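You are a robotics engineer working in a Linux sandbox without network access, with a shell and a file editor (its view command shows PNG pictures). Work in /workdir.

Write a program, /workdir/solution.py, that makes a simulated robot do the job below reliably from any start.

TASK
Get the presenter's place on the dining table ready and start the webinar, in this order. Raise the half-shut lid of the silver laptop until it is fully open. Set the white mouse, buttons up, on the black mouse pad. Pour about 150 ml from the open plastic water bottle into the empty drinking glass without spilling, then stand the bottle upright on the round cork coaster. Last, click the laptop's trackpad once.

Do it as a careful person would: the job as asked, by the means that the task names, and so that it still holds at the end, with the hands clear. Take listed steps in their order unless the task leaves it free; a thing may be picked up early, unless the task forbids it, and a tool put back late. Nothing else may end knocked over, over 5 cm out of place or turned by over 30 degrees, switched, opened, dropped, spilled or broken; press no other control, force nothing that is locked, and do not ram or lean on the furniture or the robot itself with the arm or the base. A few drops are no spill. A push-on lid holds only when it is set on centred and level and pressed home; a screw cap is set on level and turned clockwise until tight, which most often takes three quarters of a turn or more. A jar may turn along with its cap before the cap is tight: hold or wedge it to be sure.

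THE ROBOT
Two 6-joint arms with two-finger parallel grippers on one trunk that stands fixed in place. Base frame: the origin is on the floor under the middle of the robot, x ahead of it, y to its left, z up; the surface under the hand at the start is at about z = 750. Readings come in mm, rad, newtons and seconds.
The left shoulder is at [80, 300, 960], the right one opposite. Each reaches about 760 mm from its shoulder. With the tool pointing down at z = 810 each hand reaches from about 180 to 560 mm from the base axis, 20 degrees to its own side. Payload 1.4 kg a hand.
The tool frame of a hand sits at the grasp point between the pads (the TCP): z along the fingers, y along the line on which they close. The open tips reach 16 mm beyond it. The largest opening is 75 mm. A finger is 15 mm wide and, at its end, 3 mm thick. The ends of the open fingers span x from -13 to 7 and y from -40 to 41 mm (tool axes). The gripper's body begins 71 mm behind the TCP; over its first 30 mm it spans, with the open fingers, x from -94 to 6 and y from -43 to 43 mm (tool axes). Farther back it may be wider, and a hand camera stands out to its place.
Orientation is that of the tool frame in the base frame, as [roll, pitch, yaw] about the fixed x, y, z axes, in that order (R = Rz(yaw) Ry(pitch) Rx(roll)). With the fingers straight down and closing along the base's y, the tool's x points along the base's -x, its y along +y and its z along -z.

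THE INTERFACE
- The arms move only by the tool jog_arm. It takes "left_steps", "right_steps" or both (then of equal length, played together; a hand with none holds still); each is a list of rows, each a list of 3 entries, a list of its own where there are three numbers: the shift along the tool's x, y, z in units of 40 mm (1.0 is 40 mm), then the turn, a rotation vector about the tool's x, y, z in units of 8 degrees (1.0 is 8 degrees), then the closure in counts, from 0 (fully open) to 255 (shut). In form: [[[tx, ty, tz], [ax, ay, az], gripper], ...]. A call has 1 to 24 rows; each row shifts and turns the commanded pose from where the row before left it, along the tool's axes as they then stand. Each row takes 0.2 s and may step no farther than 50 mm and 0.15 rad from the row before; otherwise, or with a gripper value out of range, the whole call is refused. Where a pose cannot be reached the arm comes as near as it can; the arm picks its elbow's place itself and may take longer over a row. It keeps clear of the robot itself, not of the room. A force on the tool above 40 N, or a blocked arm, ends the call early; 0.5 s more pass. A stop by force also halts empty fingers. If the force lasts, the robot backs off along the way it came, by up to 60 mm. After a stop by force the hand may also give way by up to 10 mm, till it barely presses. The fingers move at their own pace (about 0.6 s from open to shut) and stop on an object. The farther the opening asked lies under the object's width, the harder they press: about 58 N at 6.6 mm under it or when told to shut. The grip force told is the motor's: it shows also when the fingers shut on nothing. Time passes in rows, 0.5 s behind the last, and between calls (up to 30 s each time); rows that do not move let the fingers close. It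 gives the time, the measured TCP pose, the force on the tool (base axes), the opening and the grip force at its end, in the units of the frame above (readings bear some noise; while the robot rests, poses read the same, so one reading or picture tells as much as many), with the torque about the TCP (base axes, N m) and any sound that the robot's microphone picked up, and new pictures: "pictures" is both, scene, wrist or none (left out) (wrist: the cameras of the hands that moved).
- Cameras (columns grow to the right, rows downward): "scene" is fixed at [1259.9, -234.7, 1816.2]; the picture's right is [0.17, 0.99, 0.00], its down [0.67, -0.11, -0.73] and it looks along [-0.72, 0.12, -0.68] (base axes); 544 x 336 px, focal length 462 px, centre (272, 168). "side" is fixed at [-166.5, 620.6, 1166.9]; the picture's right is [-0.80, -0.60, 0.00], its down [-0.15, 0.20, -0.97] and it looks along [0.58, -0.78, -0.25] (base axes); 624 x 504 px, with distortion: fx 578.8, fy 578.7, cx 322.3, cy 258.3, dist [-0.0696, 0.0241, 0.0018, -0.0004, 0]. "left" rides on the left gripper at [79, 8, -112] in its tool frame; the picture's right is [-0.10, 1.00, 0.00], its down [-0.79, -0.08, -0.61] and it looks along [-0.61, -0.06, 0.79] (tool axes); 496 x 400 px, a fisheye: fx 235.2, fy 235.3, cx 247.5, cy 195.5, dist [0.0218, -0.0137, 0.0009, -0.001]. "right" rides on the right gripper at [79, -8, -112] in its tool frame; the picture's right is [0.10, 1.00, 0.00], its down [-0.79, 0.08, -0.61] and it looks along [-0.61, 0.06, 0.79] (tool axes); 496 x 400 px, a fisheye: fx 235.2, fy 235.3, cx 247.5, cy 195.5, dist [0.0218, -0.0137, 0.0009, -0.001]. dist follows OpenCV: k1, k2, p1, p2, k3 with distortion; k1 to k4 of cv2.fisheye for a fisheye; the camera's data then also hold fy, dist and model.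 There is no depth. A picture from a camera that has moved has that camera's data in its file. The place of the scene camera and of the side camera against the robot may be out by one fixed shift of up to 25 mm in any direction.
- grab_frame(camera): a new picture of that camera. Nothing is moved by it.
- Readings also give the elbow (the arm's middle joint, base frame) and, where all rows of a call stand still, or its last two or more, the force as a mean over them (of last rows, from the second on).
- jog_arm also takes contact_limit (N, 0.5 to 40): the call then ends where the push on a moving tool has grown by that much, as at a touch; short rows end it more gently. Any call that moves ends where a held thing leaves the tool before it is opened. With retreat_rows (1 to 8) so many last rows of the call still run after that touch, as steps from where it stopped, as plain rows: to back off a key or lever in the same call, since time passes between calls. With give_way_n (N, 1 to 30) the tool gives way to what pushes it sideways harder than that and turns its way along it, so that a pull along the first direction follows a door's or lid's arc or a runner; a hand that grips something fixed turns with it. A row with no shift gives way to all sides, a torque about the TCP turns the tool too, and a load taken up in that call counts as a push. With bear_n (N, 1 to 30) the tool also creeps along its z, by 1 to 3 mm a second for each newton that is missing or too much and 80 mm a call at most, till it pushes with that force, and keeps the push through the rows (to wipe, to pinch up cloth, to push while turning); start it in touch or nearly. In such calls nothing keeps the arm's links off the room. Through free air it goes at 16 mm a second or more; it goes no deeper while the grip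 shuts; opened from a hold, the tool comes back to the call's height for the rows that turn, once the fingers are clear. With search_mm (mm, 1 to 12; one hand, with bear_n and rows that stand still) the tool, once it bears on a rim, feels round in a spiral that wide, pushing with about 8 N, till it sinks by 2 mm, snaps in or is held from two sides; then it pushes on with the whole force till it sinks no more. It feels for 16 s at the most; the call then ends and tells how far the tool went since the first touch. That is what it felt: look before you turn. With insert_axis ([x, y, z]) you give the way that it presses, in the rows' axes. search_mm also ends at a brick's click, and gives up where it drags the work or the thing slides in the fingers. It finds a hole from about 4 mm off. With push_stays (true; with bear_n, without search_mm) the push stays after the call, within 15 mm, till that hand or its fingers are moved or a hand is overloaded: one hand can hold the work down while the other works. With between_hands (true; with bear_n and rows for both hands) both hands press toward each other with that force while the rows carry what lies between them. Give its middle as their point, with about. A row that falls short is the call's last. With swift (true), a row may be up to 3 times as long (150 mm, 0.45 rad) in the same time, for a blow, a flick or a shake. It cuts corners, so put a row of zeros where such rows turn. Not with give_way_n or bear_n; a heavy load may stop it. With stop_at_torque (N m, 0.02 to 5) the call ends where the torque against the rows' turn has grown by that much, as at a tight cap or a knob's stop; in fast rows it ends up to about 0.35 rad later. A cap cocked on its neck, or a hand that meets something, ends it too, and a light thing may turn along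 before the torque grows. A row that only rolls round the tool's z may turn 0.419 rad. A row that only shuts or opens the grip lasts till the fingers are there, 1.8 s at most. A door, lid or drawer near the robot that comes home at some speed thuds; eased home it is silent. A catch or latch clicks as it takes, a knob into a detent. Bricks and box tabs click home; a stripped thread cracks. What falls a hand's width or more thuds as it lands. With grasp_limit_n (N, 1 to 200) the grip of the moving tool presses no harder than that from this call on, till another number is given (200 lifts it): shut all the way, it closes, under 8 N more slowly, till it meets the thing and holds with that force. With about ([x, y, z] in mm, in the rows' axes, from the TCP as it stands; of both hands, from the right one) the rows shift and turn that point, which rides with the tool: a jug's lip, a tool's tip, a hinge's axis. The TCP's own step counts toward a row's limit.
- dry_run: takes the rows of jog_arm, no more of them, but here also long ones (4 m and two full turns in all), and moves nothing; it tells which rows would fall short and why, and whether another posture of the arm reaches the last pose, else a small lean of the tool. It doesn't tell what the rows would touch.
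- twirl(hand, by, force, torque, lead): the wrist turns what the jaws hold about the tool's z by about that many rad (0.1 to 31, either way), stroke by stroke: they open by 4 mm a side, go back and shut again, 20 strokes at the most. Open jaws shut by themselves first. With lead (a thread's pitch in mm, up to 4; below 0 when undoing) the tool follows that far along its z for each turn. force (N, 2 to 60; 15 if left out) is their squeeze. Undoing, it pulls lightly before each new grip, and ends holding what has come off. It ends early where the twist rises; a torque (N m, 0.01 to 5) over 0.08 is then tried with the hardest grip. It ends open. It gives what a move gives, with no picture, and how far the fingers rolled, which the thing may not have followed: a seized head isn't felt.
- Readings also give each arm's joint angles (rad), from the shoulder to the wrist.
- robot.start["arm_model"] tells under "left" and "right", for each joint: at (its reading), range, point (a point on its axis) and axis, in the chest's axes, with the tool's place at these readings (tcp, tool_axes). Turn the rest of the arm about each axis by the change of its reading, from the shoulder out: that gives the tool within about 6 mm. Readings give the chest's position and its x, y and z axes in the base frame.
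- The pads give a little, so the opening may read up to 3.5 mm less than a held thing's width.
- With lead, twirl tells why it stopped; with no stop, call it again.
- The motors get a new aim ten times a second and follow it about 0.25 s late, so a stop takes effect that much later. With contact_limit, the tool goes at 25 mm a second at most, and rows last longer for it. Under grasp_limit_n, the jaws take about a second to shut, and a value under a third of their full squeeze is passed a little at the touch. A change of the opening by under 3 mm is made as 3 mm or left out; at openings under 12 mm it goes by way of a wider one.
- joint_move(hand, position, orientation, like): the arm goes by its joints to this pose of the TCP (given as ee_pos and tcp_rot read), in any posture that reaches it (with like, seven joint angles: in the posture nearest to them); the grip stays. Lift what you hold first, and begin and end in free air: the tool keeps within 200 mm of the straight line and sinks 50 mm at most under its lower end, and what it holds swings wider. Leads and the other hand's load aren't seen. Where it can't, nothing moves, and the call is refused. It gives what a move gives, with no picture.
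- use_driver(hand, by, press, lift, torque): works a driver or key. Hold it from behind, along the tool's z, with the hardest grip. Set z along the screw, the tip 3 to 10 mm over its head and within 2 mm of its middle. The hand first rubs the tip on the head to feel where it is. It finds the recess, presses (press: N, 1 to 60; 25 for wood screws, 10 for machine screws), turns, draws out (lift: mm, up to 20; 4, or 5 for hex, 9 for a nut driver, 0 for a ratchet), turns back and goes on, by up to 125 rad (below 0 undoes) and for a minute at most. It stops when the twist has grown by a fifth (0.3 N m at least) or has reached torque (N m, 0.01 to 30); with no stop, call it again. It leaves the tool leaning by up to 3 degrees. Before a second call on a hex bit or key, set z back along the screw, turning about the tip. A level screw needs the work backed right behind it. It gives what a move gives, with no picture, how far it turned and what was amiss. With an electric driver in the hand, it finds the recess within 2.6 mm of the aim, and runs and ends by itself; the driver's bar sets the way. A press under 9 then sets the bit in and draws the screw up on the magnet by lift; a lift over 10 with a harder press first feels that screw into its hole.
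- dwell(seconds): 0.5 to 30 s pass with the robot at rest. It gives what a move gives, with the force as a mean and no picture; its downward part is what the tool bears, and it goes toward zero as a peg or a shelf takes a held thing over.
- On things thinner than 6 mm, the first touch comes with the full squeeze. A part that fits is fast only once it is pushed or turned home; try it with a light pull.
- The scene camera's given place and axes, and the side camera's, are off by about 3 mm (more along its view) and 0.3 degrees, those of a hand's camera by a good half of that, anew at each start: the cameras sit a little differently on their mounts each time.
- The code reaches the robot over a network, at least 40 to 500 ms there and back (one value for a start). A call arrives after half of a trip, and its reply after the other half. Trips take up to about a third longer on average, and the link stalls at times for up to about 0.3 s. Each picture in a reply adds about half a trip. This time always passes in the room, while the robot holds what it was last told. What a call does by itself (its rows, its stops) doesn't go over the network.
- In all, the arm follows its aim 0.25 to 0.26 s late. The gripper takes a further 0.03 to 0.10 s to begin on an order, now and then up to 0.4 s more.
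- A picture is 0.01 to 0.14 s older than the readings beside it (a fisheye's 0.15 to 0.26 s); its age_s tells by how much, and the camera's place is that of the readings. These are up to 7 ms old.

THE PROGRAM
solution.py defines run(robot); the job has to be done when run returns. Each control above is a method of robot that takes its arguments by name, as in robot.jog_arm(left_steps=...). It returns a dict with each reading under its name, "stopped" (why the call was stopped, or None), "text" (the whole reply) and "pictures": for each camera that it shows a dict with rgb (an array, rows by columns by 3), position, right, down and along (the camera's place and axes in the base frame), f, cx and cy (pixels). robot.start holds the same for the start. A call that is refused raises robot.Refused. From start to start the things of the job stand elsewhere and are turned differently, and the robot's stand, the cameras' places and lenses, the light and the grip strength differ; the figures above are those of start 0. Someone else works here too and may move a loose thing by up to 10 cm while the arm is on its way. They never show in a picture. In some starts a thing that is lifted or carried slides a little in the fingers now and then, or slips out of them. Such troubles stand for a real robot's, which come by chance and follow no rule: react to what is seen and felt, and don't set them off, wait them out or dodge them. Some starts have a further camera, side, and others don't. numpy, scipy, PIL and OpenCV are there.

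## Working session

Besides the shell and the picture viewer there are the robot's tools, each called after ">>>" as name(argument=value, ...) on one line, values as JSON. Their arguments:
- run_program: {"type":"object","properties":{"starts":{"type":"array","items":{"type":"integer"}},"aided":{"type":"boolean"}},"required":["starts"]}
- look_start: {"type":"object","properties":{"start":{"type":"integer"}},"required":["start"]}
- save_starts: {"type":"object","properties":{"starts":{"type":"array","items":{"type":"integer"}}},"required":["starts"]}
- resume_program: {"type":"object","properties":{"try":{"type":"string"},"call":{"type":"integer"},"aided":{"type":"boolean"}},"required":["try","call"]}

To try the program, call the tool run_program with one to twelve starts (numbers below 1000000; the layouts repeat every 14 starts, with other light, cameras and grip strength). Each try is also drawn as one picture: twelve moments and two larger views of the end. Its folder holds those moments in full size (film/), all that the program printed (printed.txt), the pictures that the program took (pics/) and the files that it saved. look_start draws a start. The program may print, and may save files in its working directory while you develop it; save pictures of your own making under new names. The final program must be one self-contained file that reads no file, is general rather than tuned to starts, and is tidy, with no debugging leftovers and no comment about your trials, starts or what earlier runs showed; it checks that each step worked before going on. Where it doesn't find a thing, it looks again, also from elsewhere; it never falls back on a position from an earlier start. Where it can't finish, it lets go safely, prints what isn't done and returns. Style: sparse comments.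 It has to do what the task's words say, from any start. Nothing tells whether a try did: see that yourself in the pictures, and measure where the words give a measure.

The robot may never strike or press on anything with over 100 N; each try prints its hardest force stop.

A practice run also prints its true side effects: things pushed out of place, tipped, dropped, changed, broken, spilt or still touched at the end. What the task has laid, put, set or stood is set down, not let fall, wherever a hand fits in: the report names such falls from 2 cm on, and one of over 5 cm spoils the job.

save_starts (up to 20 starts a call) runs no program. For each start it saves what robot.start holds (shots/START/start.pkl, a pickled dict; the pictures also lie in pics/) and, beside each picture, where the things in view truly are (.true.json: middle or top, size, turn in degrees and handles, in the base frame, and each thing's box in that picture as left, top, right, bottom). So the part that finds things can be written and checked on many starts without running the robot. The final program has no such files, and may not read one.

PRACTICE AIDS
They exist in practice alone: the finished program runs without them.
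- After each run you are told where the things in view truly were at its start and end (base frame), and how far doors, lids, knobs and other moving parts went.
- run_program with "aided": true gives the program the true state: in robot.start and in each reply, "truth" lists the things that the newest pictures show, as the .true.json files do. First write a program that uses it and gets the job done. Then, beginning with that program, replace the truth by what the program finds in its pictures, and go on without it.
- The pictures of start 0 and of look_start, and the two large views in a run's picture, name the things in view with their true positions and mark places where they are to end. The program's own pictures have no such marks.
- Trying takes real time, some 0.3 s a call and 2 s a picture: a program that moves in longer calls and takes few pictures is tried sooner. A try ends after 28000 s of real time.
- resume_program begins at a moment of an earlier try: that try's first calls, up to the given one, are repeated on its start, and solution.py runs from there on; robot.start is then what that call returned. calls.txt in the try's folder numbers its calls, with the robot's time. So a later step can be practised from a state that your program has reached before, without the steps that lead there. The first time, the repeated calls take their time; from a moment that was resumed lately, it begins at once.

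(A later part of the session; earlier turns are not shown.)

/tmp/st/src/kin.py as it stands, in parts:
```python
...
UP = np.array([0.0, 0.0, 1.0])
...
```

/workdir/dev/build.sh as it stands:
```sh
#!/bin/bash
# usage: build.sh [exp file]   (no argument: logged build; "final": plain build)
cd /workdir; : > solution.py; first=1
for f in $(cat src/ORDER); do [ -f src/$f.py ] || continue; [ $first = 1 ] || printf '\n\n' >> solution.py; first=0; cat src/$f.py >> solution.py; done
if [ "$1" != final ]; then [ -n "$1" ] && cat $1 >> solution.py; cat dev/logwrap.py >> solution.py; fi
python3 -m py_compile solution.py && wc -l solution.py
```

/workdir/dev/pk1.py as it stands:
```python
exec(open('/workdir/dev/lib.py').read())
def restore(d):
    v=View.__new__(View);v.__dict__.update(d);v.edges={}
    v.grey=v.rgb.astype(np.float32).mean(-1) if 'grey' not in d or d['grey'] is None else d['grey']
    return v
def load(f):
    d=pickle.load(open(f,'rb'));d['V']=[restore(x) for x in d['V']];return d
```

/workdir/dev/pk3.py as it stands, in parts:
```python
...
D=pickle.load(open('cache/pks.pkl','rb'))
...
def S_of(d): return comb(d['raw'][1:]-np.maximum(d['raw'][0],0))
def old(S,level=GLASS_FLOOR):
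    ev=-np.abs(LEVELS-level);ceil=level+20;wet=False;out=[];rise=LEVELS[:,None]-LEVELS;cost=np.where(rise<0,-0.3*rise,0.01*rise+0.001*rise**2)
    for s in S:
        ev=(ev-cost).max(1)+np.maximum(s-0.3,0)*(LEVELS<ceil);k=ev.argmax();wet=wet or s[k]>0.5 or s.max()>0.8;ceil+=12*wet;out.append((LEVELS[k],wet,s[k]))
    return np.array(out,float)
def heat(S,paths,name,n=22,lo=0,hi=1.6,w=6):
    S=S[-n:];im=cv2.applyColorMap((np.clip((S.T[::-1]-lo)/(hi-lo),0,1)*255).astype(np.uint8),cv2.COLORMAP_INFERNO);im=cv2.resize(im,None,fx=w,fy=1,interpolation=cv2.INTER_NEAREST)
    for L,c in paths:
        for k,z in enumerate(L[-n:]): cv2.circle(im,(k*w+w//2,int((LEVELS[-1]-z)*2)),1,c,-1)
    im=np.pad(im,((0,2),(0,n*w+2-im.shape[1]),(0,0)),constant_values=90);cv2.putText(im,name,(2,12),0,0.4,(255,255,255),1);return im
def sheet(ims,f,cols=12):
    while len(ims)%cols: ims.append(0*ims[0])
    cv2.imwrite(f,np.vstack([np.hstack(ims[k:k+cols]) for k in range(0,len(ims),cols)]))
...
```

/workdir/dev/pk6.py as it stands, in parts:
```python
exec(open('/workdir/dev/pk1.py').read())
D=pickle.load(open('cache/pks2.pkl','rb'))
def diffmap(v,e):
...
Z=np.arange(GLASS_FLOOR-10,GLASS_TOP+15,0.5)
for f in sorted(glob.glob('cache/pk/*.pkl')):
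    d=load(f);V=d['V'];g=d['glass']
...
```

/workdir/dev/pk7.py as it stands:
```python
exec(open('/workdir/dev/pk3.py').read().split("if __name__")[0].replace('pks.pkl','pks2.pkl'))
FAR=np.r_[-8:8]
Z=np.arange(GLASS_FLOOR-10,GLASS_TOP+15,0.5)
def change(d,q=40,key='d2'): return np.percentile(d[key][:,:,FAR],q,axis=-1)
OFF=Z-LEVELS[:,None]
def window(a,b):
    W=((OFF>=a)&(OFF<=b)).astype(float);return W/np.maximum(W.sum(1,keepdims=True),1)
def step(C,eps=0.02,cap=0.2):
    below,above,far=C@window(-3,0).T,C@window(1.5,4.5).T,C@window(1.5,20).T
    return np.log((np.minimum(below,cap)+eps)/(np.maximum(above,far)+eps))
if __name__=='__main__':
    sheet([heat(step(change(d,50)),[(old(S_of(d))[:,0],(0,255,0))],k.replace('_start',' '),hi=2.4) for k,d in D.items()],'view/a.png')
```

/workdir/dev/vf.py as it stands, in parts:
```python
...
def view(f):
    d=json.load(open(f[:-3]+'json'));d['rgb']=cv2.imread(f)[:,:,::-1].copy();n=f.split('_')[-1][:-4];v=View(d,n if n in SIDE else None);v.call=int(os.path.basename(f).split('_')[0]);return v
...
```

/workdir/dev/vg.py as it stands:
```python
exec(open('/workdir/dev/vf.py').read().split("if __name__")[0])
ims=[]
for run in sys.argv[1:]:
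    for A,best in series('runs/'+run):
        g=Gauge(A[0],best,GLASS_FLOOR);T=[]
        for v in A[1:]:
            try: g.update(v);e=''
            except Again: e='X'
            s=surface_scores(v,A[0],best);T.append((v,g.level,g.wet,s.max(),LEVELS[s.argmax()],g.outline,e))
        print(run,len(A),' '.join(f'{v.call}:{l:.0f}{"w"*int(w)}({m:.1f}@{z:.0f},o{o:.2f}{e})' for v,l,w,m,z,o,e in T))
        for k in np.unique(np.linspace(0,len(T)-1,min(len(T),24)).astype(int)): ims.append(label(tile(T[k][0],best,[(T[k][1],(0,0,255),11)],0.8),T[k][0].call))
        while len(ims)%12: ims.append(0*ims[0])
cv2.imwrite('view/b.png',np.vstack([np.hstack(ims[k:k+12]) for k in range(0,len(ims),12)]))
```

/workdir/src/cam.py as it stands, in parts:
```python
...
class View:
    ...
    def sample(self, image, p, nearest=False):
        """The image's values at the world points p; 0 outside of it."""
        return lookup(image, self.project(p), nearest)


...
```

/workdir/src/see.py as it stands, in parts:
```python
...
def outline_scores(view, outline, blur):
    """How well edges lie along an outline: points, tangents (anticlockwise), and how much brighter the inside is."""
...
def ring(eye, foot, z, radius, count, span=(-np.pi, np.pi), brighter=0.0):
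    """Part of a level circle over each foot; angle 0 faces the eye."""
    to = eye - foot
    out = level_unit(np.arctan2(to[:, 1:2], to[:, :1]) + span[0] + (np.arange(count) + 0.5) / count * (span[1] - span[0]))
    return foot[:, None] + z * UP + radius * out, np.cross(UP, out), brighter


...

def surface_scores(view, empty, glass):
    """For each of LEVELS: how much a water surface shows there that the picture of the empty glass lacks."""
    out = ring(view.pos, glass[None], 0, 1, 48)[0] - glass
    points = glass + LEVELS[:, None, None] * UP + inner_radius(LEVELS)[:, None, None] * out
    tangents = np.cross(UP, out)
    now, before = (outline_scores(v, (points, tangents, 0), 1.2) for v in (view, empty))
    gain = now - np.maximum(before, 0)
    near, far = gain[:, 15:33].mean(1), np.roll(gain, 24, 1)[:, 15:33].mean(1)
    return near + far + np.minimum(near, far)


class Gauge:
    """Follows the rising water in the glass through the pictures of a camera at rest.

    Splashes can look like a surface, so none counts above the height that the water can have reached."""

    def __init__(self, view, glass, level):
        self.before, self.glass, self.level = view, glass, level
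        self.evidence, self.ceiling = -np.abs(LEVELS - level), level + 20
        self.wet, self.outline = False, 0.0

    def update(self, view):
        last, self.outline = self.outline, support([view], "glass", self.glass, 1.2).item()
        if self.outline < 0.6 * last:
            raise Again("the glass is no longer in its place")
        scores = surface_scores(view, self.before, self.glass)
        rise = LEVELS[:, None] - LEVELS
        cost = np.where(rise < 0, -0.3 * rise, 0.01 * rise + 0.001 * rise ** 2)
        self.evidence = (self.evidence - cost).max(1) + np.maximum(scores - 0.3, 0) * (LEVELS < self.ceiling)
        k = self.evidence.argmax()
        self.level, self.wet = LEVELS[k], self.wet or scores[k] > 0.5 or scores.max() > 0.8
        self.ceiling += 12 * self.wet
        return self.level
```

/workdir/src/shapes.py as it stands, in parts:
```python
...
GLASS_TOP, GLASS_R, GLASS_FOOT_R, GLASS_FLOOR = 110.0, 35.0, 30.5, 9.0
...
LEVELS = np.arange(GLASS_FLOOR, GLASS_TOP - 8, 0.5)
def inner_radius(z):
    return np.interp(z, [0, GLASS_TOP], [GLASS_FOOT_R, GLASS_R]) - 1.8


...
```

View /workdir/view/a.png

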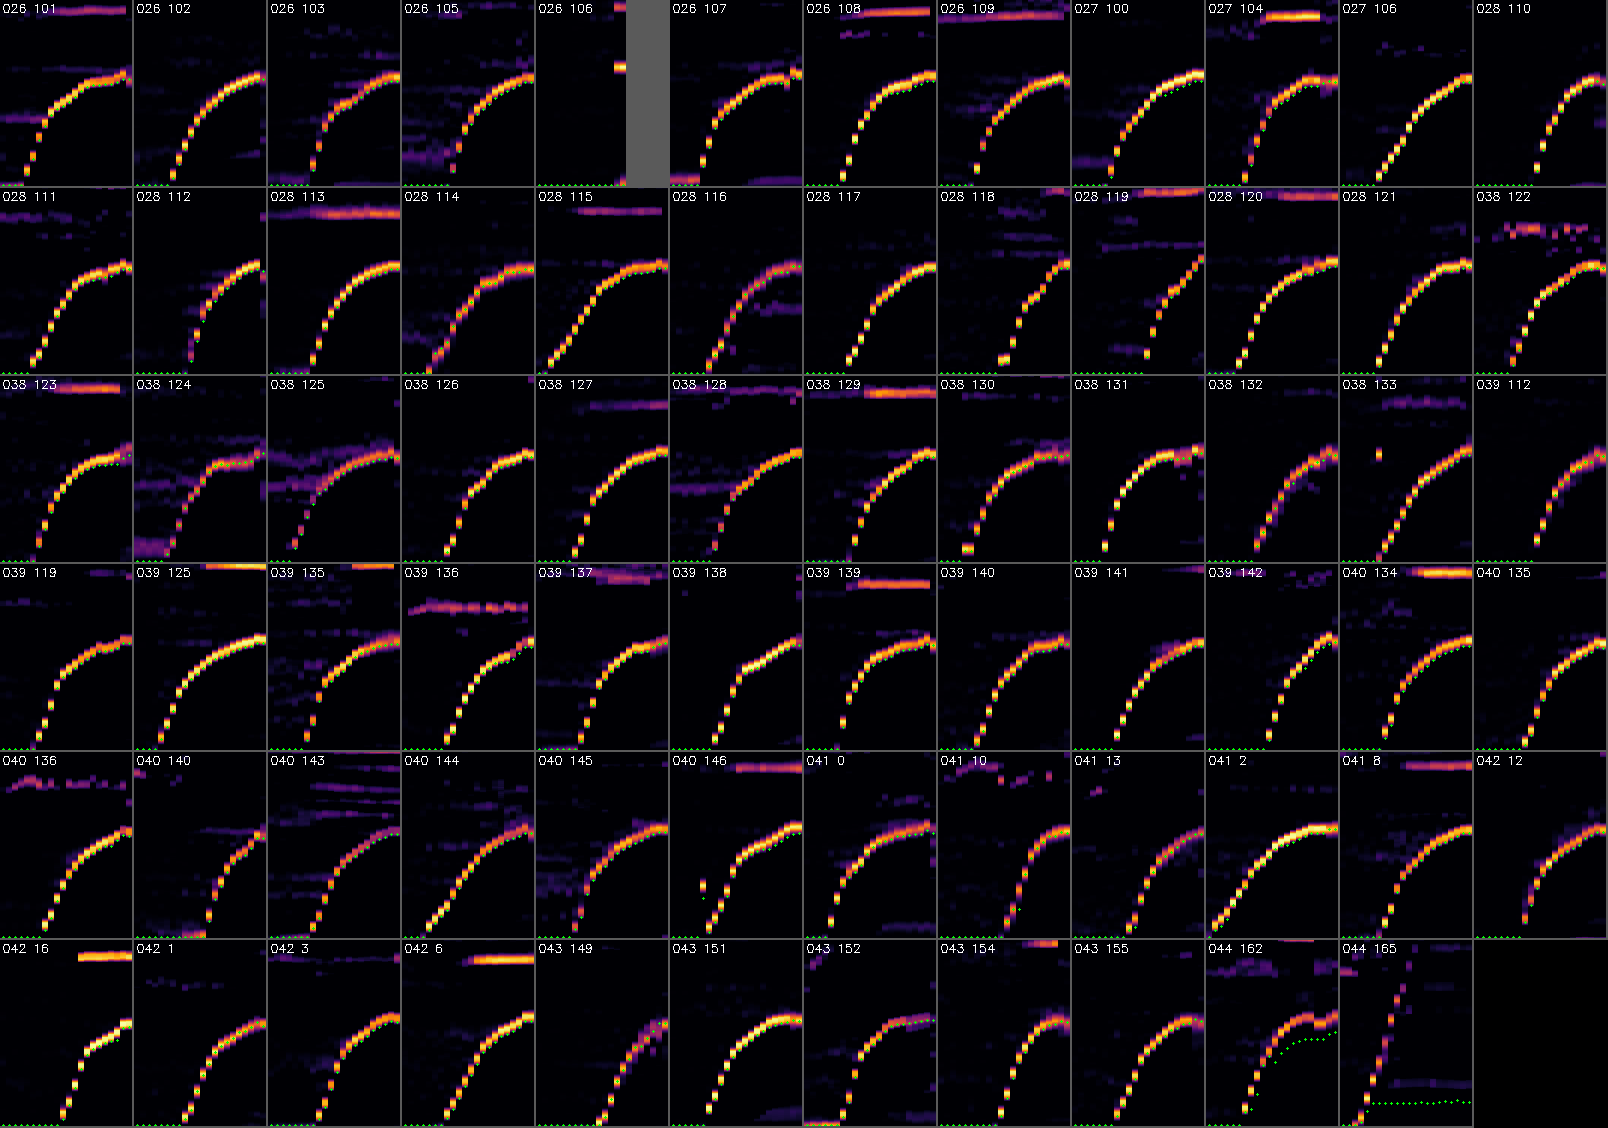

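```bash
cd /workdir && export OMP_NUM_THREADS=1 OPENBLAS_NUM_THREADS=1 && sed -i '1s/.split("if __name__")/.rsplit("if __name__",1)/' dev/pk8.py && python3 dev/pk8.py
```

```text
026_start101 wet 18 18 18 dry max 0.29 end 62.0 62.0 step-only 63.5 maxdiff 0.5 true min 2.30 med 2.69 false max 0.32
026_start102 wet 16 16 16 dry max 0.00 end 61.0 61.5 step-only 61.5 maxdiff 0.5 true min 2.45 med 2.61 false max 0.44
026_start103 wet 19 19 19 dry max 0.08 end 61.0 61.0 step-only 62.0 maxdiff 0.5 true min 2.15 med 2.36 false max 0.34
026_start105 wet 18 18 18 dry max 0.30 end 60.5 61.0 step-only 61.0 maxdiff 1.0 true min 2.19 med 2.40 false max 0.21
026_start106 wet 13 13 0 dry max 0.04 end 9.0 9.0 step-only 9.0 maxdiff 0.0 true min 9.00 med 0.73 false max 2.50
026_start107 wet 18 18 17 dry max 0.32 end 62.5 63.0 step-only 64.0 maxdiff 3.0 true min 1.38 med 2.53 false max 0.30
026_start108 wet 18 18 18 dry max -0.10 end 61.0 61.5 step-only 62.0 maxdiff 1.0 true min 2.20 med 2.38 false max 0.50
026_start109 wet 19 19 19 dry max 0.12 end 61.5 61.5 step-only 61.5 maxdiff 0.5 true min 2.36 med 2.63 false max 0.39
027_start100 wet 16 16 16 dry max -0.06 end 61.0 62.0 step-only 63.0 maxdiff 2.5 true min 1.79 med 2.10 false max 0.56
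027_start104 wet 18 18 18 dry max 0.03 end 61.0 59.5 step-only 59.5 maxdiff 1.5 true min 1.27 med 2.32 false max 0.81
027_start106 wet 13 13 13 dry max 0.33 end 60.5 60.5 step-only 60.0 maxdiff 0.5 true min 2.48 med 2.68 false max 0.31
028_start110 wet 17 17 17 dry max -0.03 end 61.0 61.0 step-only 61.0 maxdiff 0.5 true min 1.40 med 2.67 false max 0.46
028_start111 wet 14 14 14 dry max 0.23 end 61.0 61.5 step-only 61.5 maxdiff 1.5 true min 1.82 med 2.54 false max 0.33
028_start112 wet 19 19 19 dry max 0.07 end 61.0 61.5 step-only 61.5 maxdiff 1.5 true min 1.76 med 2.42 false max 0.52
028_start113 wet 17 17 17 dry max 0.07 end 61.0 61.0 step-only 61.5 maxdiff 0.5 true min 2.45 med 2.68 false max 0.89
028_start114 wet 13 13 14 dry max -0.02 end 61.0 60.0 step-only 59.5 maxdiff 3.0 true min 1.06 med 1.49 false max 0.25
028_start115 wet 13 13 13 dry max 0.00 end 61.5 61.5 step-only 62.0 maxdiff 0.5 true min 2.39 med 2.79 false max 0.27
028_start116 wet 15 15 15 dry max -0.05 end 62.5 61.5 step-only 61.5 maxdiff 1.0 true min 1.04 med 1.37 false max 0.51
028_start117 wet 15 15 15 dry max -0.09 end 60.5 60.5 step-only 60.0 maxdiff 0.5 true min 2.21 med 2.67 false max 0.31
028_start118 wet 16 16 16 dry max 0.04 end 61.5 61.5 step-only 61.5 maxdiff 0.0 true min 2.05 med 2.32 false max 0.54
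028_start119 wet 17 17 17 dry max 0.11 end 60.5 60.5 step-only 61.0 maxdiff 0.5 true min 2.56 med 2.73 false max 0.48
028_start120 wet 17 17 17 dry max 0.11 end 62.0 62.5 step-only 63.5 maxdiff 1.0 true min 1.87 med 2.58 false max 0.38
028_start121 wet 16 16 16 dry max -0.02 end 61.5 62.0 step-only 62.5 maxdiff 0.5 true min 2.19 med 2.58 false max 0.50
038_start122 wet 16 16 16 dry max -0.07 end 61.5 61.5 step-only 61.5 maxdiff 0.5 true min 1.84 med 2.25 false max 0.64
038_start123 wet 18 18 18 dry max 0.15 end 60.5 61.0 step-only 61.5 maxdiff 1.5 true min 1.22 med 2.58 false max 0.67
038_start124 wet 18 18 18 dry max 0.29 end 61.0 61.5 step-only 62.0 maxdiff 1.0 true min 1.61 med 1.90 false max 0.48
038_start125 wet 23 23 23 dry max 0.41 end 61.0 61.5 step-only 62.0 maxdiff 0.5 true min 1.56 med 2.03 false max 0.51
038_start126 wet 16 16 16 dry max 0.41 end 61.0 61.0 step-only 61.5 maxdiff 0.5 true min 2.34 med 2.81 false max 0.38
038_start127 wet 17 17 17 dry max -0.02 end 62.0 62.5 step-only 63.0 maxdiff 0.5 true min 2.53 med 2.68 false max 0.42
038_start128 wet 19 19 19 dry max 0.31 end 61.0 61.0 step-only 61.5 maxdiff 0.5 true min 1.86 med 2.33 false max 0.49
038_start129 wet 19 19 19 dry max 0.12 end 61.0 61.0 step-only 61.5 maxdiff 0.5 true min 2.32 med 2.74 false max 0.57
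038_start130 wet 17 17 17 dry max 0.02 end 61.5 61.0 step-only 60.5 maxdiff 1.0 true min 1.26 med 1.72 false max 0.44
038_start131 wet 18 18 18 dry max 0.01 end 62.5 62.5 step-only 63.0 maxdiff 0.5 true min 1.53 med 2.44 false max 0.37
038_start132 wet 17 17 17 dry max 0.02 end 62.5 62.5 step-only 62.5 maxdiff 2.0 true min 1.14 med 1.52 false max 0.24
038_start133 wet 14 14 15 dry max 0.08 end 62.0 62.5 step-only 62.5 maxdiff 1.0 true min 1.80 med 2.13 false max 0.41
039_start112 wet 18 18 18 dry max 0.00 end 62.0 61.5 step-only 61.5 maxdiff 1.0 true min 1.25 med 1.64 false max 0.23
039_start119 wet 16 16 16 dry max 0.23 end 62.0 62.0 step-only 62.0 maxdiff 0.5 true min 2.26 med 2.64 false max 0.22
039_start125 wet 16 16 16 dry max 0.05 end 62.0 62.0 step-only 62.5 maxdiff 0.5 true min 2.81 med 2.91 false max 0.68
039_start135 wet 19 19 19 dry max 0.00 end 61.5 61.5 step-only 62.0 maxdiff 0.5 true min 2.07 med 2.41 false max 0.52
039_start136 wet 16 16 16 dry max 0.02 end 60.0 60.0 step-only 60.5 maxdiff 1.0 true min 1.60 med 2.38 false max 0.51
039_start137 wet 18 18 18 dry max 0.33 end 61.5 60.5 step-only 60.5 maxdiff 1.0 true min 1.70 med 2.80 false max 0.38
039_start138 wet 16 16 16 dry max 0.31 end 61.0 61.0 step-only 61.0 maxdiff 0.5 true min 2.45 med 2.64 false max 0.41
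039_start139 wet 19 18 19 dry max 0.05 end 61.5 61.5 step-only 62.5 maxdiff 0.5 true min 2.30 med 2.54 false max 0.64
039_start140 wet 17 17 17 dry max 0.22 end 61.5 62.0 step-only 62.0 maxdiff 0.5 true min 1.65 med 2.08 false max 0.46
039_start141 wet 17 17 17 dry max -0.03 end 60.5 60.5 step-only 60.5 maxdiff 0.5 true min 2.34 med 2.76 false max 0.23
039_start142 wet 17 17 17 dry max 0.02 end 61.5 62.5 step-only 63.5 maxdiff 2.5 true min 2.07 med 2.16 false max 0.63
040_start134 wet 18 18 18 dry max 0.02 end 60.5 61.0 step-only 61.5 maxdiff 1.0 true min 2.20 med 2.38 false max 0.81
040_start135 wet 18 18 18 dry max 0.01 end 60.0 60.0 step-only 60.5 maxdiff 0.5 true min 2.33 med 2.54 false max 0.38
040_start136 wet 16 16 16 dry max 0.14 end 60.0 60.5 step-only 60.5 maxdiff 1.0 true min 1.87 med 2.31 false max 0.46
040_start140 wet 17 13 15 dry max 0.69 end 58.5 58.5 step-only 58.5 maxdiff 1.5 true min 0.60 med 2.26 false max 0.37
040_start143 wet 16 16 16 dry max 0.42 end 60.5 60.5 step-only 60.5 maxdiff 0.5 true min 1.91 med 2.40 false max 0.53
040_start144 wet 13 13 13 dry max 0.00 end 61.0 61.0 step-only 62.0 maxdiff 0.5 true min 1.97 med 2.44 false max 0.32
040_start145 wet 18 18 18 dry max 0.07 end 61.5 61.5 step-only 62.0 maxdiff 1.0 true min 1.84 med 2.10 false max 0.35
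040_start146 wet 16 16 17 dry max 0.01 end 60.5 62.0 step-only 62.5 maxdiff 19.5 true min 1.80 med 2.05 false max 0.49
041_start0 wet 18 18 18 dry max 0.06 end 62.5 62.5 step-only 63.5 maxdiff 1.5 true min 1.58 med 2.50 false max 0.50
041_start10 wet 18 18 18 dry max 0.26 end 61.5 60.5 step-only 60.5 maxdiff 8.5 true min 1.31 med 1.59 false max 0.33
041_start13 wet 17 17 17 dry max 0.23 end 60.5 59.5 step-only 58.5 maxdiff 3.0 true min 1.17 med 1.72 false max 0.42
041_start2 wet 13 13 13 dry max -0.08 end 63.0 61.5 step-only 61.5 maxdiff 2.0 true min 1.46 med 2.08 false max 0.78
041_start8 wet 17 17 16 dry max 0.07 end 61.0 61.0 step-only 60.5 maxdiff 1.5 true min 2.33 med 2.68 false max 0.41
042_start12 wet 17 17 17 dry max 0.09 end 61.5 61.5 step-only 61.5 maxdiff 0.5 true min 2.04 med 2.23 false max 0.23
042_start16 wet 18 18 18 dry max -0.16 end 57.5 57.5 step-only 57.5 maxdiff 2.0 true min 2.07 med 2.17 false max 0.70
042_start1 wet 17 17 17 dry max 0.02 end 60.5 58.5 step-only 58.5 maxdiff 2.0 true min 1.46 med 2.14 false max 0.34
042_start3 wet 18 18 18 dry max 0.13 end 61.0 61.0 step-only 61.0 maxdiff 0.5 true min 2.32 med 2.60 false max 0.43
042_start6 wet 14 14 14 dry max 0.00 end 61.0 61.0 step-only 61.5 maxdiff 1.0 true min 2.62 med 2.73 false max 0.71
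043_start149 wet 16 16 17 dry max 0.06 end 60.0 56.5 step-only 56.5 maxdiff 3.5 true min 0.99 med 1.78 false max 0.50
043_start151 wet 16 16 16 dry max 0.05 end 61.5 61.0 step-only 60.5 maxdiff 0.5 true min 1.94 med 2.80 false max 0.19
043_start152 wet 17 11 17 dry max 0.83 end 61.5 61.5 step-only 61.0 maxdiff 0.5 true min 0.66 med 1.84 false max 0.33
043_start154 wet 19 19 19 dry max 0.03 end 61.0 60.5 step-only 60.0 maxdiff 0.5 true min 1.96 med 2.76 false max 0.39
043_start155 wet 15 15 15 dry max -0.01 end 62.0 60.5 step-only 60.0 maxdiff 1.5 true min 0.99 med 2.66 false max 0.22
044_start162 wet 17 17 17 dry max 0.20 end 54.5 60.0 step-only 60.5 maxdiff 9.0 true min 0.61 med 1.40 false max 0.71
044_start165 wet 17 17 18 dry max 0.18 end 20.5 101.5 step-only 75.5 maxdiff 81.5 true min -0.57 med 0.70 false max 0.63
```

```bash
cd /workdir && export OMP_NUM_THREADS=1 OPENBLAS_NUM_THREADS=1 && python3 - <<'E'
import re
s=open('src/see.py').read()
a=s.index('def surface_scores');
new='''def new_rim(view, empty, glass):
    """For each of LEVELS: how much the rim of a water surface shows there that the picture of the empty glass lacks."""
    out = ring(view.pos, glass[None], 0, 1, 48)[0] - glass
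    points = glass + LEVELS[:, None, None] * UP + inner_radius(LEVELS)[:, None, None] * out
    now, before = (outline_scores(v, (points, np.cross(UP, out), 0), 1.2) for v in (view, empty))
    gain = now - np.maximum(before, 0)
    near, far = gain[:, 15:33].mean(1), np.roll(gain, 24, 1)[:, 15:33].mean(1)
    return near + far + np.minimum(near, far)


def end_of_change(view, empty, glass):
    """For each of LEVELS: how much more the glass's far wall has changed its look below that height than above."""
    now, before = (cv2.GaussianBlur(np.log(v.rgb + np.float32(25)), (0, 0), 0.8) for v in (view, empty))
    now -= np.median((now - before)[view.free > 0][::9], 0)
    change = np.abs(now - np.clip(now, cv2.erode(before, None), cv2.dilate(before, None))).mean(-1)
    z = np.arange(0, GLASS_TOP + 15, 0.5)
    out = ring(view.pos, glass[None], 0, 1, 16, (np.pi - 1.05, np.pi + 1.05))[0] - glass
    wall = np.median(view.sample(change, glass + z[:, None, None] * UP + inner_radius(z)[:, None, None] * out), 1).clip(0, 0.2)

    def mean(low, high):
        inside = (z >= LEVELS[:, None] + low) & (z <= LEVELS[:, None] + high)
        return inside @ wall / inside.sum(1) + 0.02

    return np.log(np.minimum(mean(-2, 1), mean(-12, 1)) / np.maximum(mean(3, 6), mean(3, 20)))


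'''
b=s.index('class Gauge')
s=s[:a]+new+s[b:]
s=s.replace("scores = surface_scores(view, self.before, self.glass)","scores = 0.6 * (new_rim(view, self.before, self.glass) + end_of_change(view, self.before, self.glass))")
s=s.replace("scores[k] > 0.5 or scores.max() > 0.8","scores.max() > 0.9")
open('src/see.py','w').write(s)
E
cat > dev/pk9.py <<'E'
exec(open('/workdir/dev/pk1.py').read())
exec(open('/workdir/dev/pk3.py').read().split('\n',1)[1].rsplit("if __name__",1)[0].replace('pks.pkl','pks2.pkl'))
ims=[];t0=time.time();n=0
for f in sorted(glob.glob('cache/pk/*.pkl')):
    d=load(f);V=d['V'];k=os.path.basename(f)[:-6];g=Gauge(V[0],d['glass'],GLASS_FLOOR);T=[];S=[];x=''
    for v in V[1:]:
        try: g.update(v)
        except Again: x+=' X%d'%v.call
        T.append((g.level,g.wet));S.append(0.6*(new_rim(v,V[0],d['glass'])+end_of_change(v,V[0],d['glass'])));n+=1
    T=np.array(T,float);L0=old(S_of(D[k]));ol=np.array(D[k]['outline'])
    if np.abs(T[:,0]-L0[:,0]).max()>3 or T[:,1].argmax()!=L0[:,1].argmax() or x: print(k,'wet',L0[:,1].argmax(),T[:,1].argmax(),x,'\n  old',L0[-16:,0],'\n  new',T[-16:,0] if '165' not in k else T[15:30,0])
    ims.append(heat(np.array(S),[(T[:,0],(0,255,0))],k.replace('_start',' '),hi=2))
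sheet(ims,'view/a.png');print((time.time()-t0)/n)
E
python3 dev/pk9.py
```

```text
040_start146 wet 16 16  
  old [11.5 16.5 22.5 29.5 39.5 46.  48.5 50.5 52.  53.  53.  55.  57.  59.  60.5 61. ] 
  new [12.5 17.  23.  30.5 40.5 46.  49.  51.  52.5 53.5 55.  56.5 58.5 61.  62.5 62. ]
041_start10 wet 18 18  
  old [ 9.   9.   9.   9.   9.  17.  23.  23.  40.5 48.5 53.5 56.5 59.5 59.5 61.5 61. ] 
  new [ 9.   9.   9.   9.   9.  15.5 22.  31.5 40.  48.5 53.  56.  59.  59.5 60.5 61. ]
043_start149 wet 16 16  
  old [ 9.   9.   9.   9.   9.  13.  22.  31.  36.5 42.  48.  48.5 52.5 56.  60.  60. ] 
  new [ 9.   9.   9.   9.   9.  12.5 20.5 30.  36.  42.  46.5 48.5 51.  56.5 56.5 59. ]
044_start162 wet 17 17  
  old [15.5 17.  24.5 39.  43.5 40.5 45.  47.5 50.  51.  52.  52.  52.  52.  54.5 55.5] 
  new [16.  24.5 32.5 39.  44.  49.  53.5 56.  58.5 59.5 61.  61.  60.  58.5 59.5 62. ]
044_start165 wet 17 17  
  old [20.  20.  20.  20.  20.  20.  20.  20.5 20.  20.  20.5 21.  20.5 21.5 20.5 20.5] 
  new [  9.    9.    9.   12.   20.5  30.5  39.   49.   60.5  70.   75.   75.   94.5 100.5 100.5]
0.06451827742530745
```

View /workdir/view/a.png

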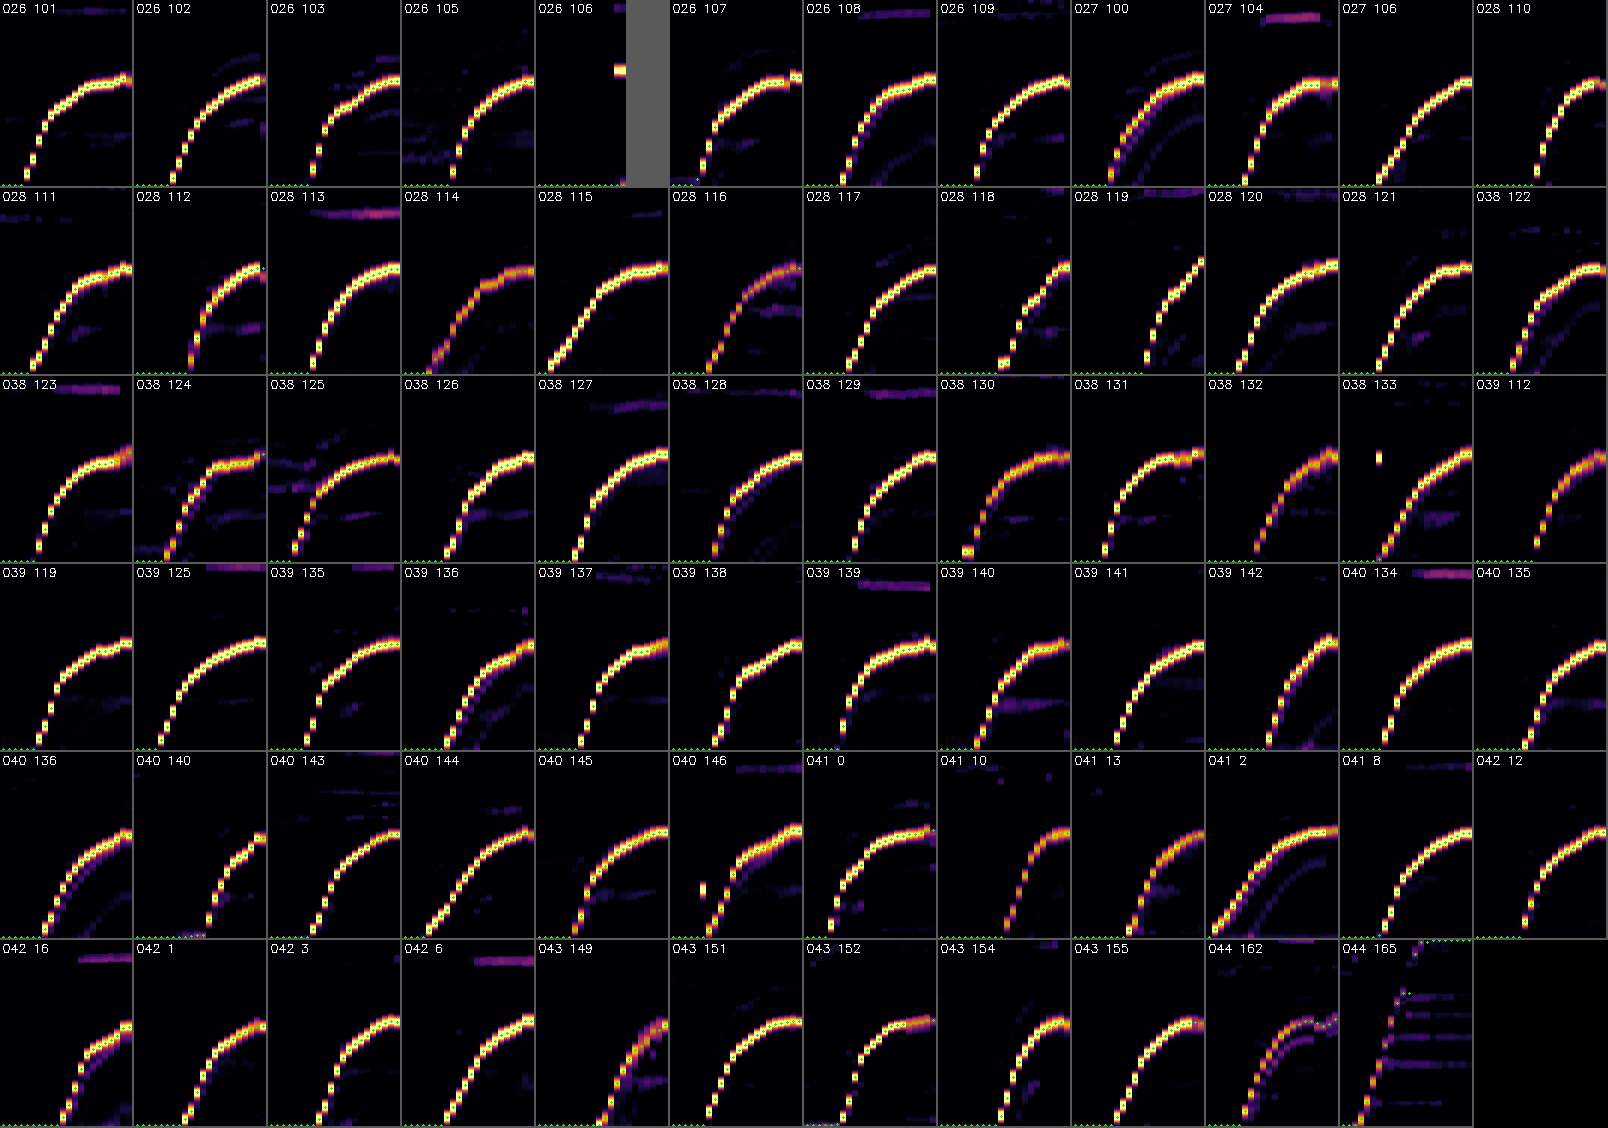

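```bash
cd /workdir && export OMP_NUM_THREADS=1 OPENBLAS_NUM_THREADS=1 && python3 - <<'E'
import pickle,numpy as np
D=pickle.load(open('cache/pks2.pkl','rb'))
r=[(min(np.array(d['outline'][1:])/np.array(d['outline'][:-1])),k,min(d['outline']),max(d['outline'])) for k,d in D.items()]
for x in sorted(r)[:8]: print('%.2f %s %.2f %.2f'%x)
print(np.percentile([x[2] for x in r],[0,10,50,90]))
E
cat runs/044_start160/printed.txt; sed -i 's/s=surface_scores(v,A\[0\],best)/s=0.6*(new_rim(v,A[0],best)+end_of_change(v,A[0],best))/' dev/vg.py; python3 dev/vg.py 044_start160; cat src/watch.py
```

```text
0.69 026_start102 0.15 0.23
0.71 028_start116 0.19 0.29
0.73 040_start144 0.15 0.24
0.77 028_start118 0.12 0.19
0.77 044_start165 0.22 0.45
0.77 028_start119 0.20 0.41
0.78 028_start121 0.24 0.34
0.79 040_start146 0.28 0.38
[0.11599958 0.19632925 0.27730182 0.38791222]
Trying anew to pour the water: the glass is no longer in its place
Trying anew to stand the bottle on the coaster: the coaster is out of sight
All done, with about 153 ml in the glass.
044_start160 35 268:9(-0.0@97,o0.37) 270:9(-0.0@102,o0.36) 272:9(-0.0@102,o0.39) 274:9(-0.0@98,o0.38) 276:9(0.0@102,o0.40) 278:9(0.1@102,o0.40) 280:9(0.1@100,o0.37) 282:9(-0.0@98,o0.35) 285:9(-0.0@31,o0.35) 287:9(0.1@32,o0.35) 289:9(0.1@31,o0.35) 291:9(0.1@31,o0.35) 293:9(0.0@32,o0.35) 295:9(0.0@90,o0.37) 297:9w(1.8@9,o0.36) 299:10w(2.6@10,o0.35) 301:16w(2.6@16,o0.39) 303:21w(2.7@21,o0.41) 305:26w(2.7@26,o0.38) 307:32w(2.5@32,o0.40) 310:38w(2.5@38,o0.39) 312:42w(2.6@42,o0.37) 314:44w(2.2@44,o0.38) 316:47w(2.3@48,o0.38) 318:48w(2.3@48,o0.39) 320:50w(2.2@50,o0.36) 322:52w(2.3@52,o0.36) 324:53w(2.3@53,o0.36) 326:54w(2.2@54,o0.36) 328:54w(2.3@54,o0.35) 330:54w(1.4@54,o0.37) 332:54w(2.4@54,o0.36) 335:56w(1.4@56,o0.36) 337:56w(1.4@55,o0.33)
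PARKED = [-0.1, -0.5, 1.92, 1.25, 0, 0]
SURVEY = [[0, -0.25, 1.75, 1.3, 0, 0], [0.45, -0.2, 1.7, 1.35, -0.25, -0.5], [0.75, 0.2, 1.25, 1.35, -0.2, 0.7],
          [0.1, 0.25, 1.25, 1.35, 0.3, -0.9], [-0.15, 0.1, 1.45, 1.25, 0.2, 0.6]]
# Edge support that tells a thing from clutter, on its whole outline and on the weaker two thirds of it,
# and the least that it gets in a picture that has it in full view.
SURE = {"laptop": 0.5, "bottle": 0.5, "glass": 0.48, "mouse": 1.25, "coaster": 1.0, "pad": 0.6}
EVEN = {"laptop": 0.4, "bottle": 0.28, "glass": 0.24, "mouse": 1.8, "coaster": 1.4, "pad": 0.3}
DUE = {"laptop": 0.42, "bottle": 0.22, "glass": 0.24, "mouse": 1.1, "coaster": 0.9, "pad": 0.35}
TALL = ("glass", "bottle")
Sighting = collections.namedtuple("Sighting", "score even due state")


def mirrored(hand, q):
    return np.array(q, float) * [SIDE[hand], 1, 1, 1, SIDE[hand], SIDE[hand]]


class Watch:
    """Finds the things, and keeps an eye on them while the arms move."""

    def __init__(self, world):
        self.world, self.rig, self.at = world, world.rig, world.at
        self.fixed = [name for name in self.rig.slack if name not in SIDE]
        self.places, self.lost, self.spare = None, set(), []

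    def survey(self):
        rig = self.rig
        views = [rig.wrap(name, pic) for name, pic in rig.robot.start["pictures"].items() if name in SIDE]
        for hand in SIDE:
            p, R = rig.pose(hand)
            self.glide(hand, straight(hand, (p, R), (p + [-15, 0, 100], tool_axes(0, 1.45)))[0])
            for q in SURVEY + [PARKED]:
                self.glide(hand, [rig.joints(hand), mirrored(hand, q)])
                views.append(rig.snap(hand))
        views += [rig.snap(name) for name in self.fixed]
        if not rig.cal.survey(views):
            raise Trouble("the table top was not made out")
        rig.slack.update((name, view.slack) for name, view in zip(self.fixed[::-1], views[::-1]))
        grid = GRID[::4, ::4]
        on_table = cv2.blur(bare_table(views, grid).astype(np.float32), (21, 21)) > 0.25
        in_reach = np.min([np.linalg.norm(grid - arm_base(hand), axis=-1) for hand in SIDE], 0) < 850
        self.places = grid[on_table & in_reach & (grid[..., 0] > 170)]
        self.lost = {name for name in SURE if not self.find(views, name)}
        self.world.at_first = dict(self.at)

    def candidates(self, views, name, near=None):
        places = self.places if near is None else self.places[np.linalg.norm(self.places[:, :2] - near[:2], axis=1) < 135]
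        if name in TALL:
            places = places[self.world.cover(name)(places[:, None] + np.outer([20, 100], UP)).min(1) > 22]
        found = search_laptop(views, 0.87 if near is None else near[3]) if name == "laptop" else search(views, name, places)
        return [self.sighting(views, name, state) for state in found]

    def find(self, views, name, near=None):
        best = max(self.candidates(views, name, near), key=lambda s: s.even)
        if best.even < EVEN[name] * np.sqrt(len(views)):
            return False
        self.at[name] = best.state
        return True

    def seek(self, name):
        """Looks for a thing from several places high above the table; the pictures also serve the next check."""
        world, last, views = self.world, self.at.get(name), []
        unsure = box([600, 0, TABLE], np.eye(3), [430, 700, 230]) if last is None else cylinder(last, 120, TABLE + 200)
        for turn, near in ((0, last), (0.9, last), (-0.9, last), (0.4, last), (-0.4, None)):
            for hand in SIDE:
                spot = world.rng.choice(self.places) if last is None else np.r_[last[:2], TABLE]
                toward = arm_base(hand) - spot
                if not len(world.held[hand]):
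                    azimuth = np.arctan2(toward[1], toward[0]) + turn, 0.4
                    choices = world.vantages(hand, spot + [[0, 0, 0], [0, 0, 100]], 400, 1.0, azimuth, (name,), [unsure])
                    if self.visit(hand, choices, watchful=False, extra=[unsure]):
                        views.append(self.rig.look(hand))
                        self.visit(hand, [(0, mirrored(hand, PARKED))], watchful=False, extra=[unsure])
            if views and self.find(views + [self.rig.look(camera) for camera in self.fixed], name, near):
                self.lost.discard(name)
                self.spare += views
                return
        raise Trouble(f"the {name} was not found")

    def sighting(self, views, name, state):
        """The support for a state and what would be due to it, both without the hidden parts of the outline."""
        scores = shown = 0.0
        for view in views:
            outline = OUTLINE[name](view.pos, state[None])
            points = outline[0][0]
            reach = np.linalg.norm(view.pos - points, axis=1)[:, None, None]
            line = points[:, None] + (view.pos - points)[:, None] * np.minimum(np.arange(8, 600, 14)[:, None] / reach, 0.95)
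            clear = (self.world.cover(name, view.hand)(line).min(1) > 4) & (view.sample(view.free, points, True) > 0)
            scores = scores + outline_scores(view, outline, 0.7)[0] * clear
            shown += clear.mean()
        return Sighting(scores.mean(), np.sort(scores)[:len(scores) * 2 // 3].mean(), DUE[name] * shown, state)

    def track(self, views, name, sure):
        """The thing where it was; it is looked for elsewhere only if that place is seen to be empty."""
        old = self.at[name]
        starts = [old, likeliest_lid(views, old)] if name == "laptop" else [old]
        best = max((self.sighting(views, name, refine(views, name, start, 3)) for start in starts), key=lambda s: s.score)
        if best.score < best.due:
            rivals = [s for s in self.candidates(views, name, old) if s.score > max(s.due, 0.8 * sure, 1.5 * best.score)]
            best = max([best] + rivals, key=lambda s: s.score)
        return best

    def check(self, *needed):
        """Takes new pictures and brings the places up to date; the needed things have to show in them."""
        views = [self.rig.look(name) for name in self.rig.slack] + self.spare
        news, self.spare = [], []
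        for name in [name for name in SURE if name in self.at and name not in self.lost]:
            old, sure = self.at[name], SURE[name] * np.sqrt(len(views))
            score, _, due, state = self.track(views, name, sure)
            if score > max(0.65 * due, 0.85 * SURE[name] if name in needed else 0.8 * sure):
                swung = name == "laptop" and name not in needed and abs(state[3] - old[3]) > 0.1
                if swung or np.linalg.norm(state[:2] - old[:2]) > (10 if name in needed + TALL else 25):
                    news.append(f"the {name} has moved")
                elif name not in needed:
                    continue
                self.at[name] = state
            elif name in needed or (name in TALL and score < 0.65 * due and due > 1.5 * DUE[name]):
                self.lost.add(name)
                news.append(f"the {name} is out of sight")
        if news:
            raise Again(", ".join(news))
        return views

    def glide(self, hand, path, speed=170.0, **options):
        stopped = self.rig.glide(hand, path, speed, **options)
        if stopped:
            raise Again(stopped)

    def follow(self, hand, path, watchful):
        """Near the glass and the bottle, which others may shift, it goes bit by bit and looks in between."""
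        path, first = densify(path), 0
        centres, radii = self.world.spheres(hand, path)
        tall = [(distance(centres) - radii).min(1) for name, distance in self.world.things().items() if name in TALL]
        room = np.min(tall + [np.full(len(path), 200.0)], 0)
        way = np.r_[0, np.cumsum(np.linalg.norm(np.diff(centres[:, len(ARM_RADII):], axis=0), axis=-1).mean(1))]
        for k in range(len(path) if watchful else 0):
            if room[k] < 90 and way[k] - way[first] > 80 and way[-1] - way[k] > 35 and room[k:].min() < room[k] - 5:
                self.glide(hand, path[first:k + 1])
                self.check()
                first = k
        self.glide(hand, path[first:])

    def visit(self, hand, choices, watchful=True, **options):
        """Takes the hand to the first of these vantages to which there is a clear way."""
        for _, q in choices[:6]:
            path = self.world.route(hand, q, **options)
            if path is not None:
                self.rig.slack[hand] = np.zeros(6)
                self.follow(hand, path, watchful)
                return True
        return False

    def travel(self, hand, q, **options):
        if not self.visit(hand, [(0, q)], **options):
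            raise Again(f"no clear way for the {hand} hand")

    def park(self, hand):
        if np.abs(self.rig.joints(hand) - mirrored(hand, PARKED)).max() > 0.12:
            self.travel(hand, mirrored(hand, PARKED), skip=("beyond",))
```

View /workdir/view/b.png

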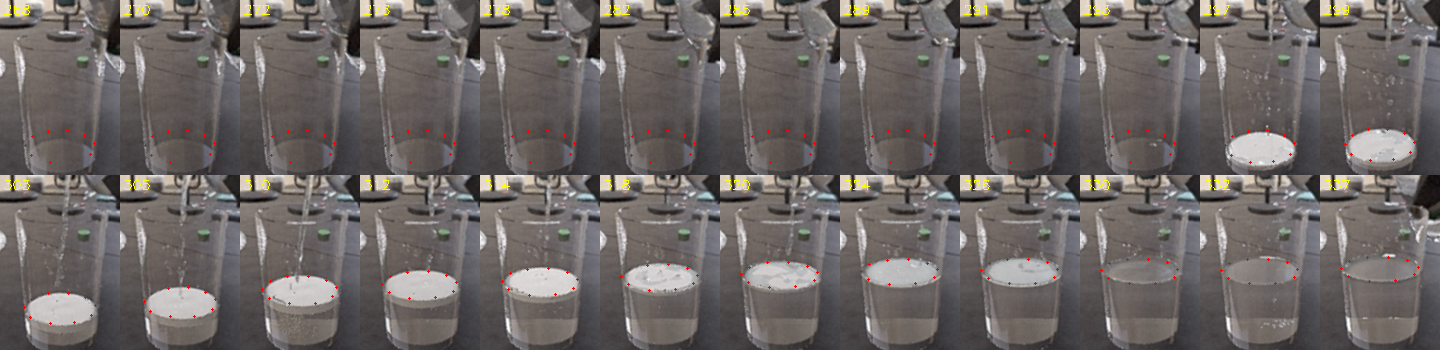

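```bash
cd /workdir && export OMP_NUM_THREADS=1 OPENBLAS_NUM_THREADS=1 && sed -i 's/if self.outline < 0.6 \* last:/if self.outline < 0.5 * last:/' src/see.py && grep -n "surface_scores" -r src dev/*.py | cut -c1-140; sed -n '/^def new_rim/,$p' src/see.py; dev/build.sh final
```

```text
dev/a23.py:9:    s=surface_scores(v,O[0],st);k=s.argmax()
dev/gauge.py:41:            print(run,L[k:],[round(surface_scores(v,V[0],glass)[np.searchsorted(LEVELS,l)],1) for v,l in zip(V[k+1:],L[k:])]
dev/pt.py:19:        out[run,n]=dict(turn=turn,t=[v.t for v in V],tilt=tilt,S=np.array([surface_scores(v,V[0],glass) for v in V[1:]]),o=[sup
def new_rim(view, empty, glass):
    """For each of LEVELS: how much the rim of a water surface shows there that the picture of the empty glass lacks."""
    out = ring(view.pos, glass[None], 0, 1, 48)[0] - glass
    points = glass + LEVELS[:, None, None] * UP + inner_radius(LEVELS)[:, None, None] * out
    now, before = (outline_scores(v, (points, np.cross(UP, out), 0), 1.2) for v in (view, empty))
    gain = now - np.maximum(before, 0)
    near, far = gain[:, 15:33].mean(1), np.roll(gain, 24, 1)[:, 15:33].mean(1)
    return near + far + np.minimum(near, far)


def end_of_change(view, empty, glass):
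    """For each of LEVELS: how much more the glass's far wall has changed its look below that height than above."""
    now, before = (cv2.GaussianBlur(np.log(v.rgb + np.float32(25)), (0, 0), 0.8) for v in (view, empty))
    now -= np.median((now - before)[view.free > 0][::9], 0)
    change = np.abs(now - np.clip(now, cv2.erode(before, None), cv2.dilate(before, None))).mean(-1)
    z = np.arange(0, GLASS_TOP + 15, 0.5)
    out = ring(view.pos, glass[None], 0, 1, 16, (np.pi - 1.05, np.pi + 1.05))[0] - glass
    wall = np.median(view.sample(change, glass + z[:, None, None] * UP + inner_radius(z)[:, None, None] * out), 1).clip(0, 0.2)

    def mean(low, high):
        inside = (z >= LEVELS[:, None] + low) & (z <= LEVELS[:, None] + high)
        return inside @ wall / inside.sum(1) + 0.02

    return np.log(np.minimum(mean(-2, 1), mean(-12, 1)) / np.maximum(mean(3, 6), mean(3, 20)))


class Gauge:
    """Follows the rising water in the glass through the pictures of a camera at rest.

    Splashes can look like a surface, so none counts above the height that the water can have reached."""

    def __init__(self, view, glass, level):
        self.before, self.glass, self.level = view, glass, level
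        self.evidence, self.ceiling = -np.abs(LEVELS - level), level + 20
        self.wet, self.outline = False, 0.0

    def update(self, view):
        last, self.outline = self.outline, support([view], "glass", self.glass, 1.2).item()
        if self.outline < 0.5 * last:
            raise Again("the glass is no longer in its place")
        scores = 0.6 * (new_rim(view, self.before, self.glass) + end_of_change(view, self.before, self.glass))
        rise = LEVELS[:, None] - LEVELS
        cost = np.where(rise < 0, -0.3 * rise, 0.01 * rise + 0.001 * rise ** 2)
        self.evidence = (self.evidence - cost).max(1) + np.maximum(scores - 0.3, 0) * (LEVELS < self.ceiling)
        k = self.evidence.argmax()
        self.level, self.wet = LEVELS[k], self.wet or scores.max() > 0.9
        self.ceiling += 12 * self.wet
        return self.level
1872 solution.py
```

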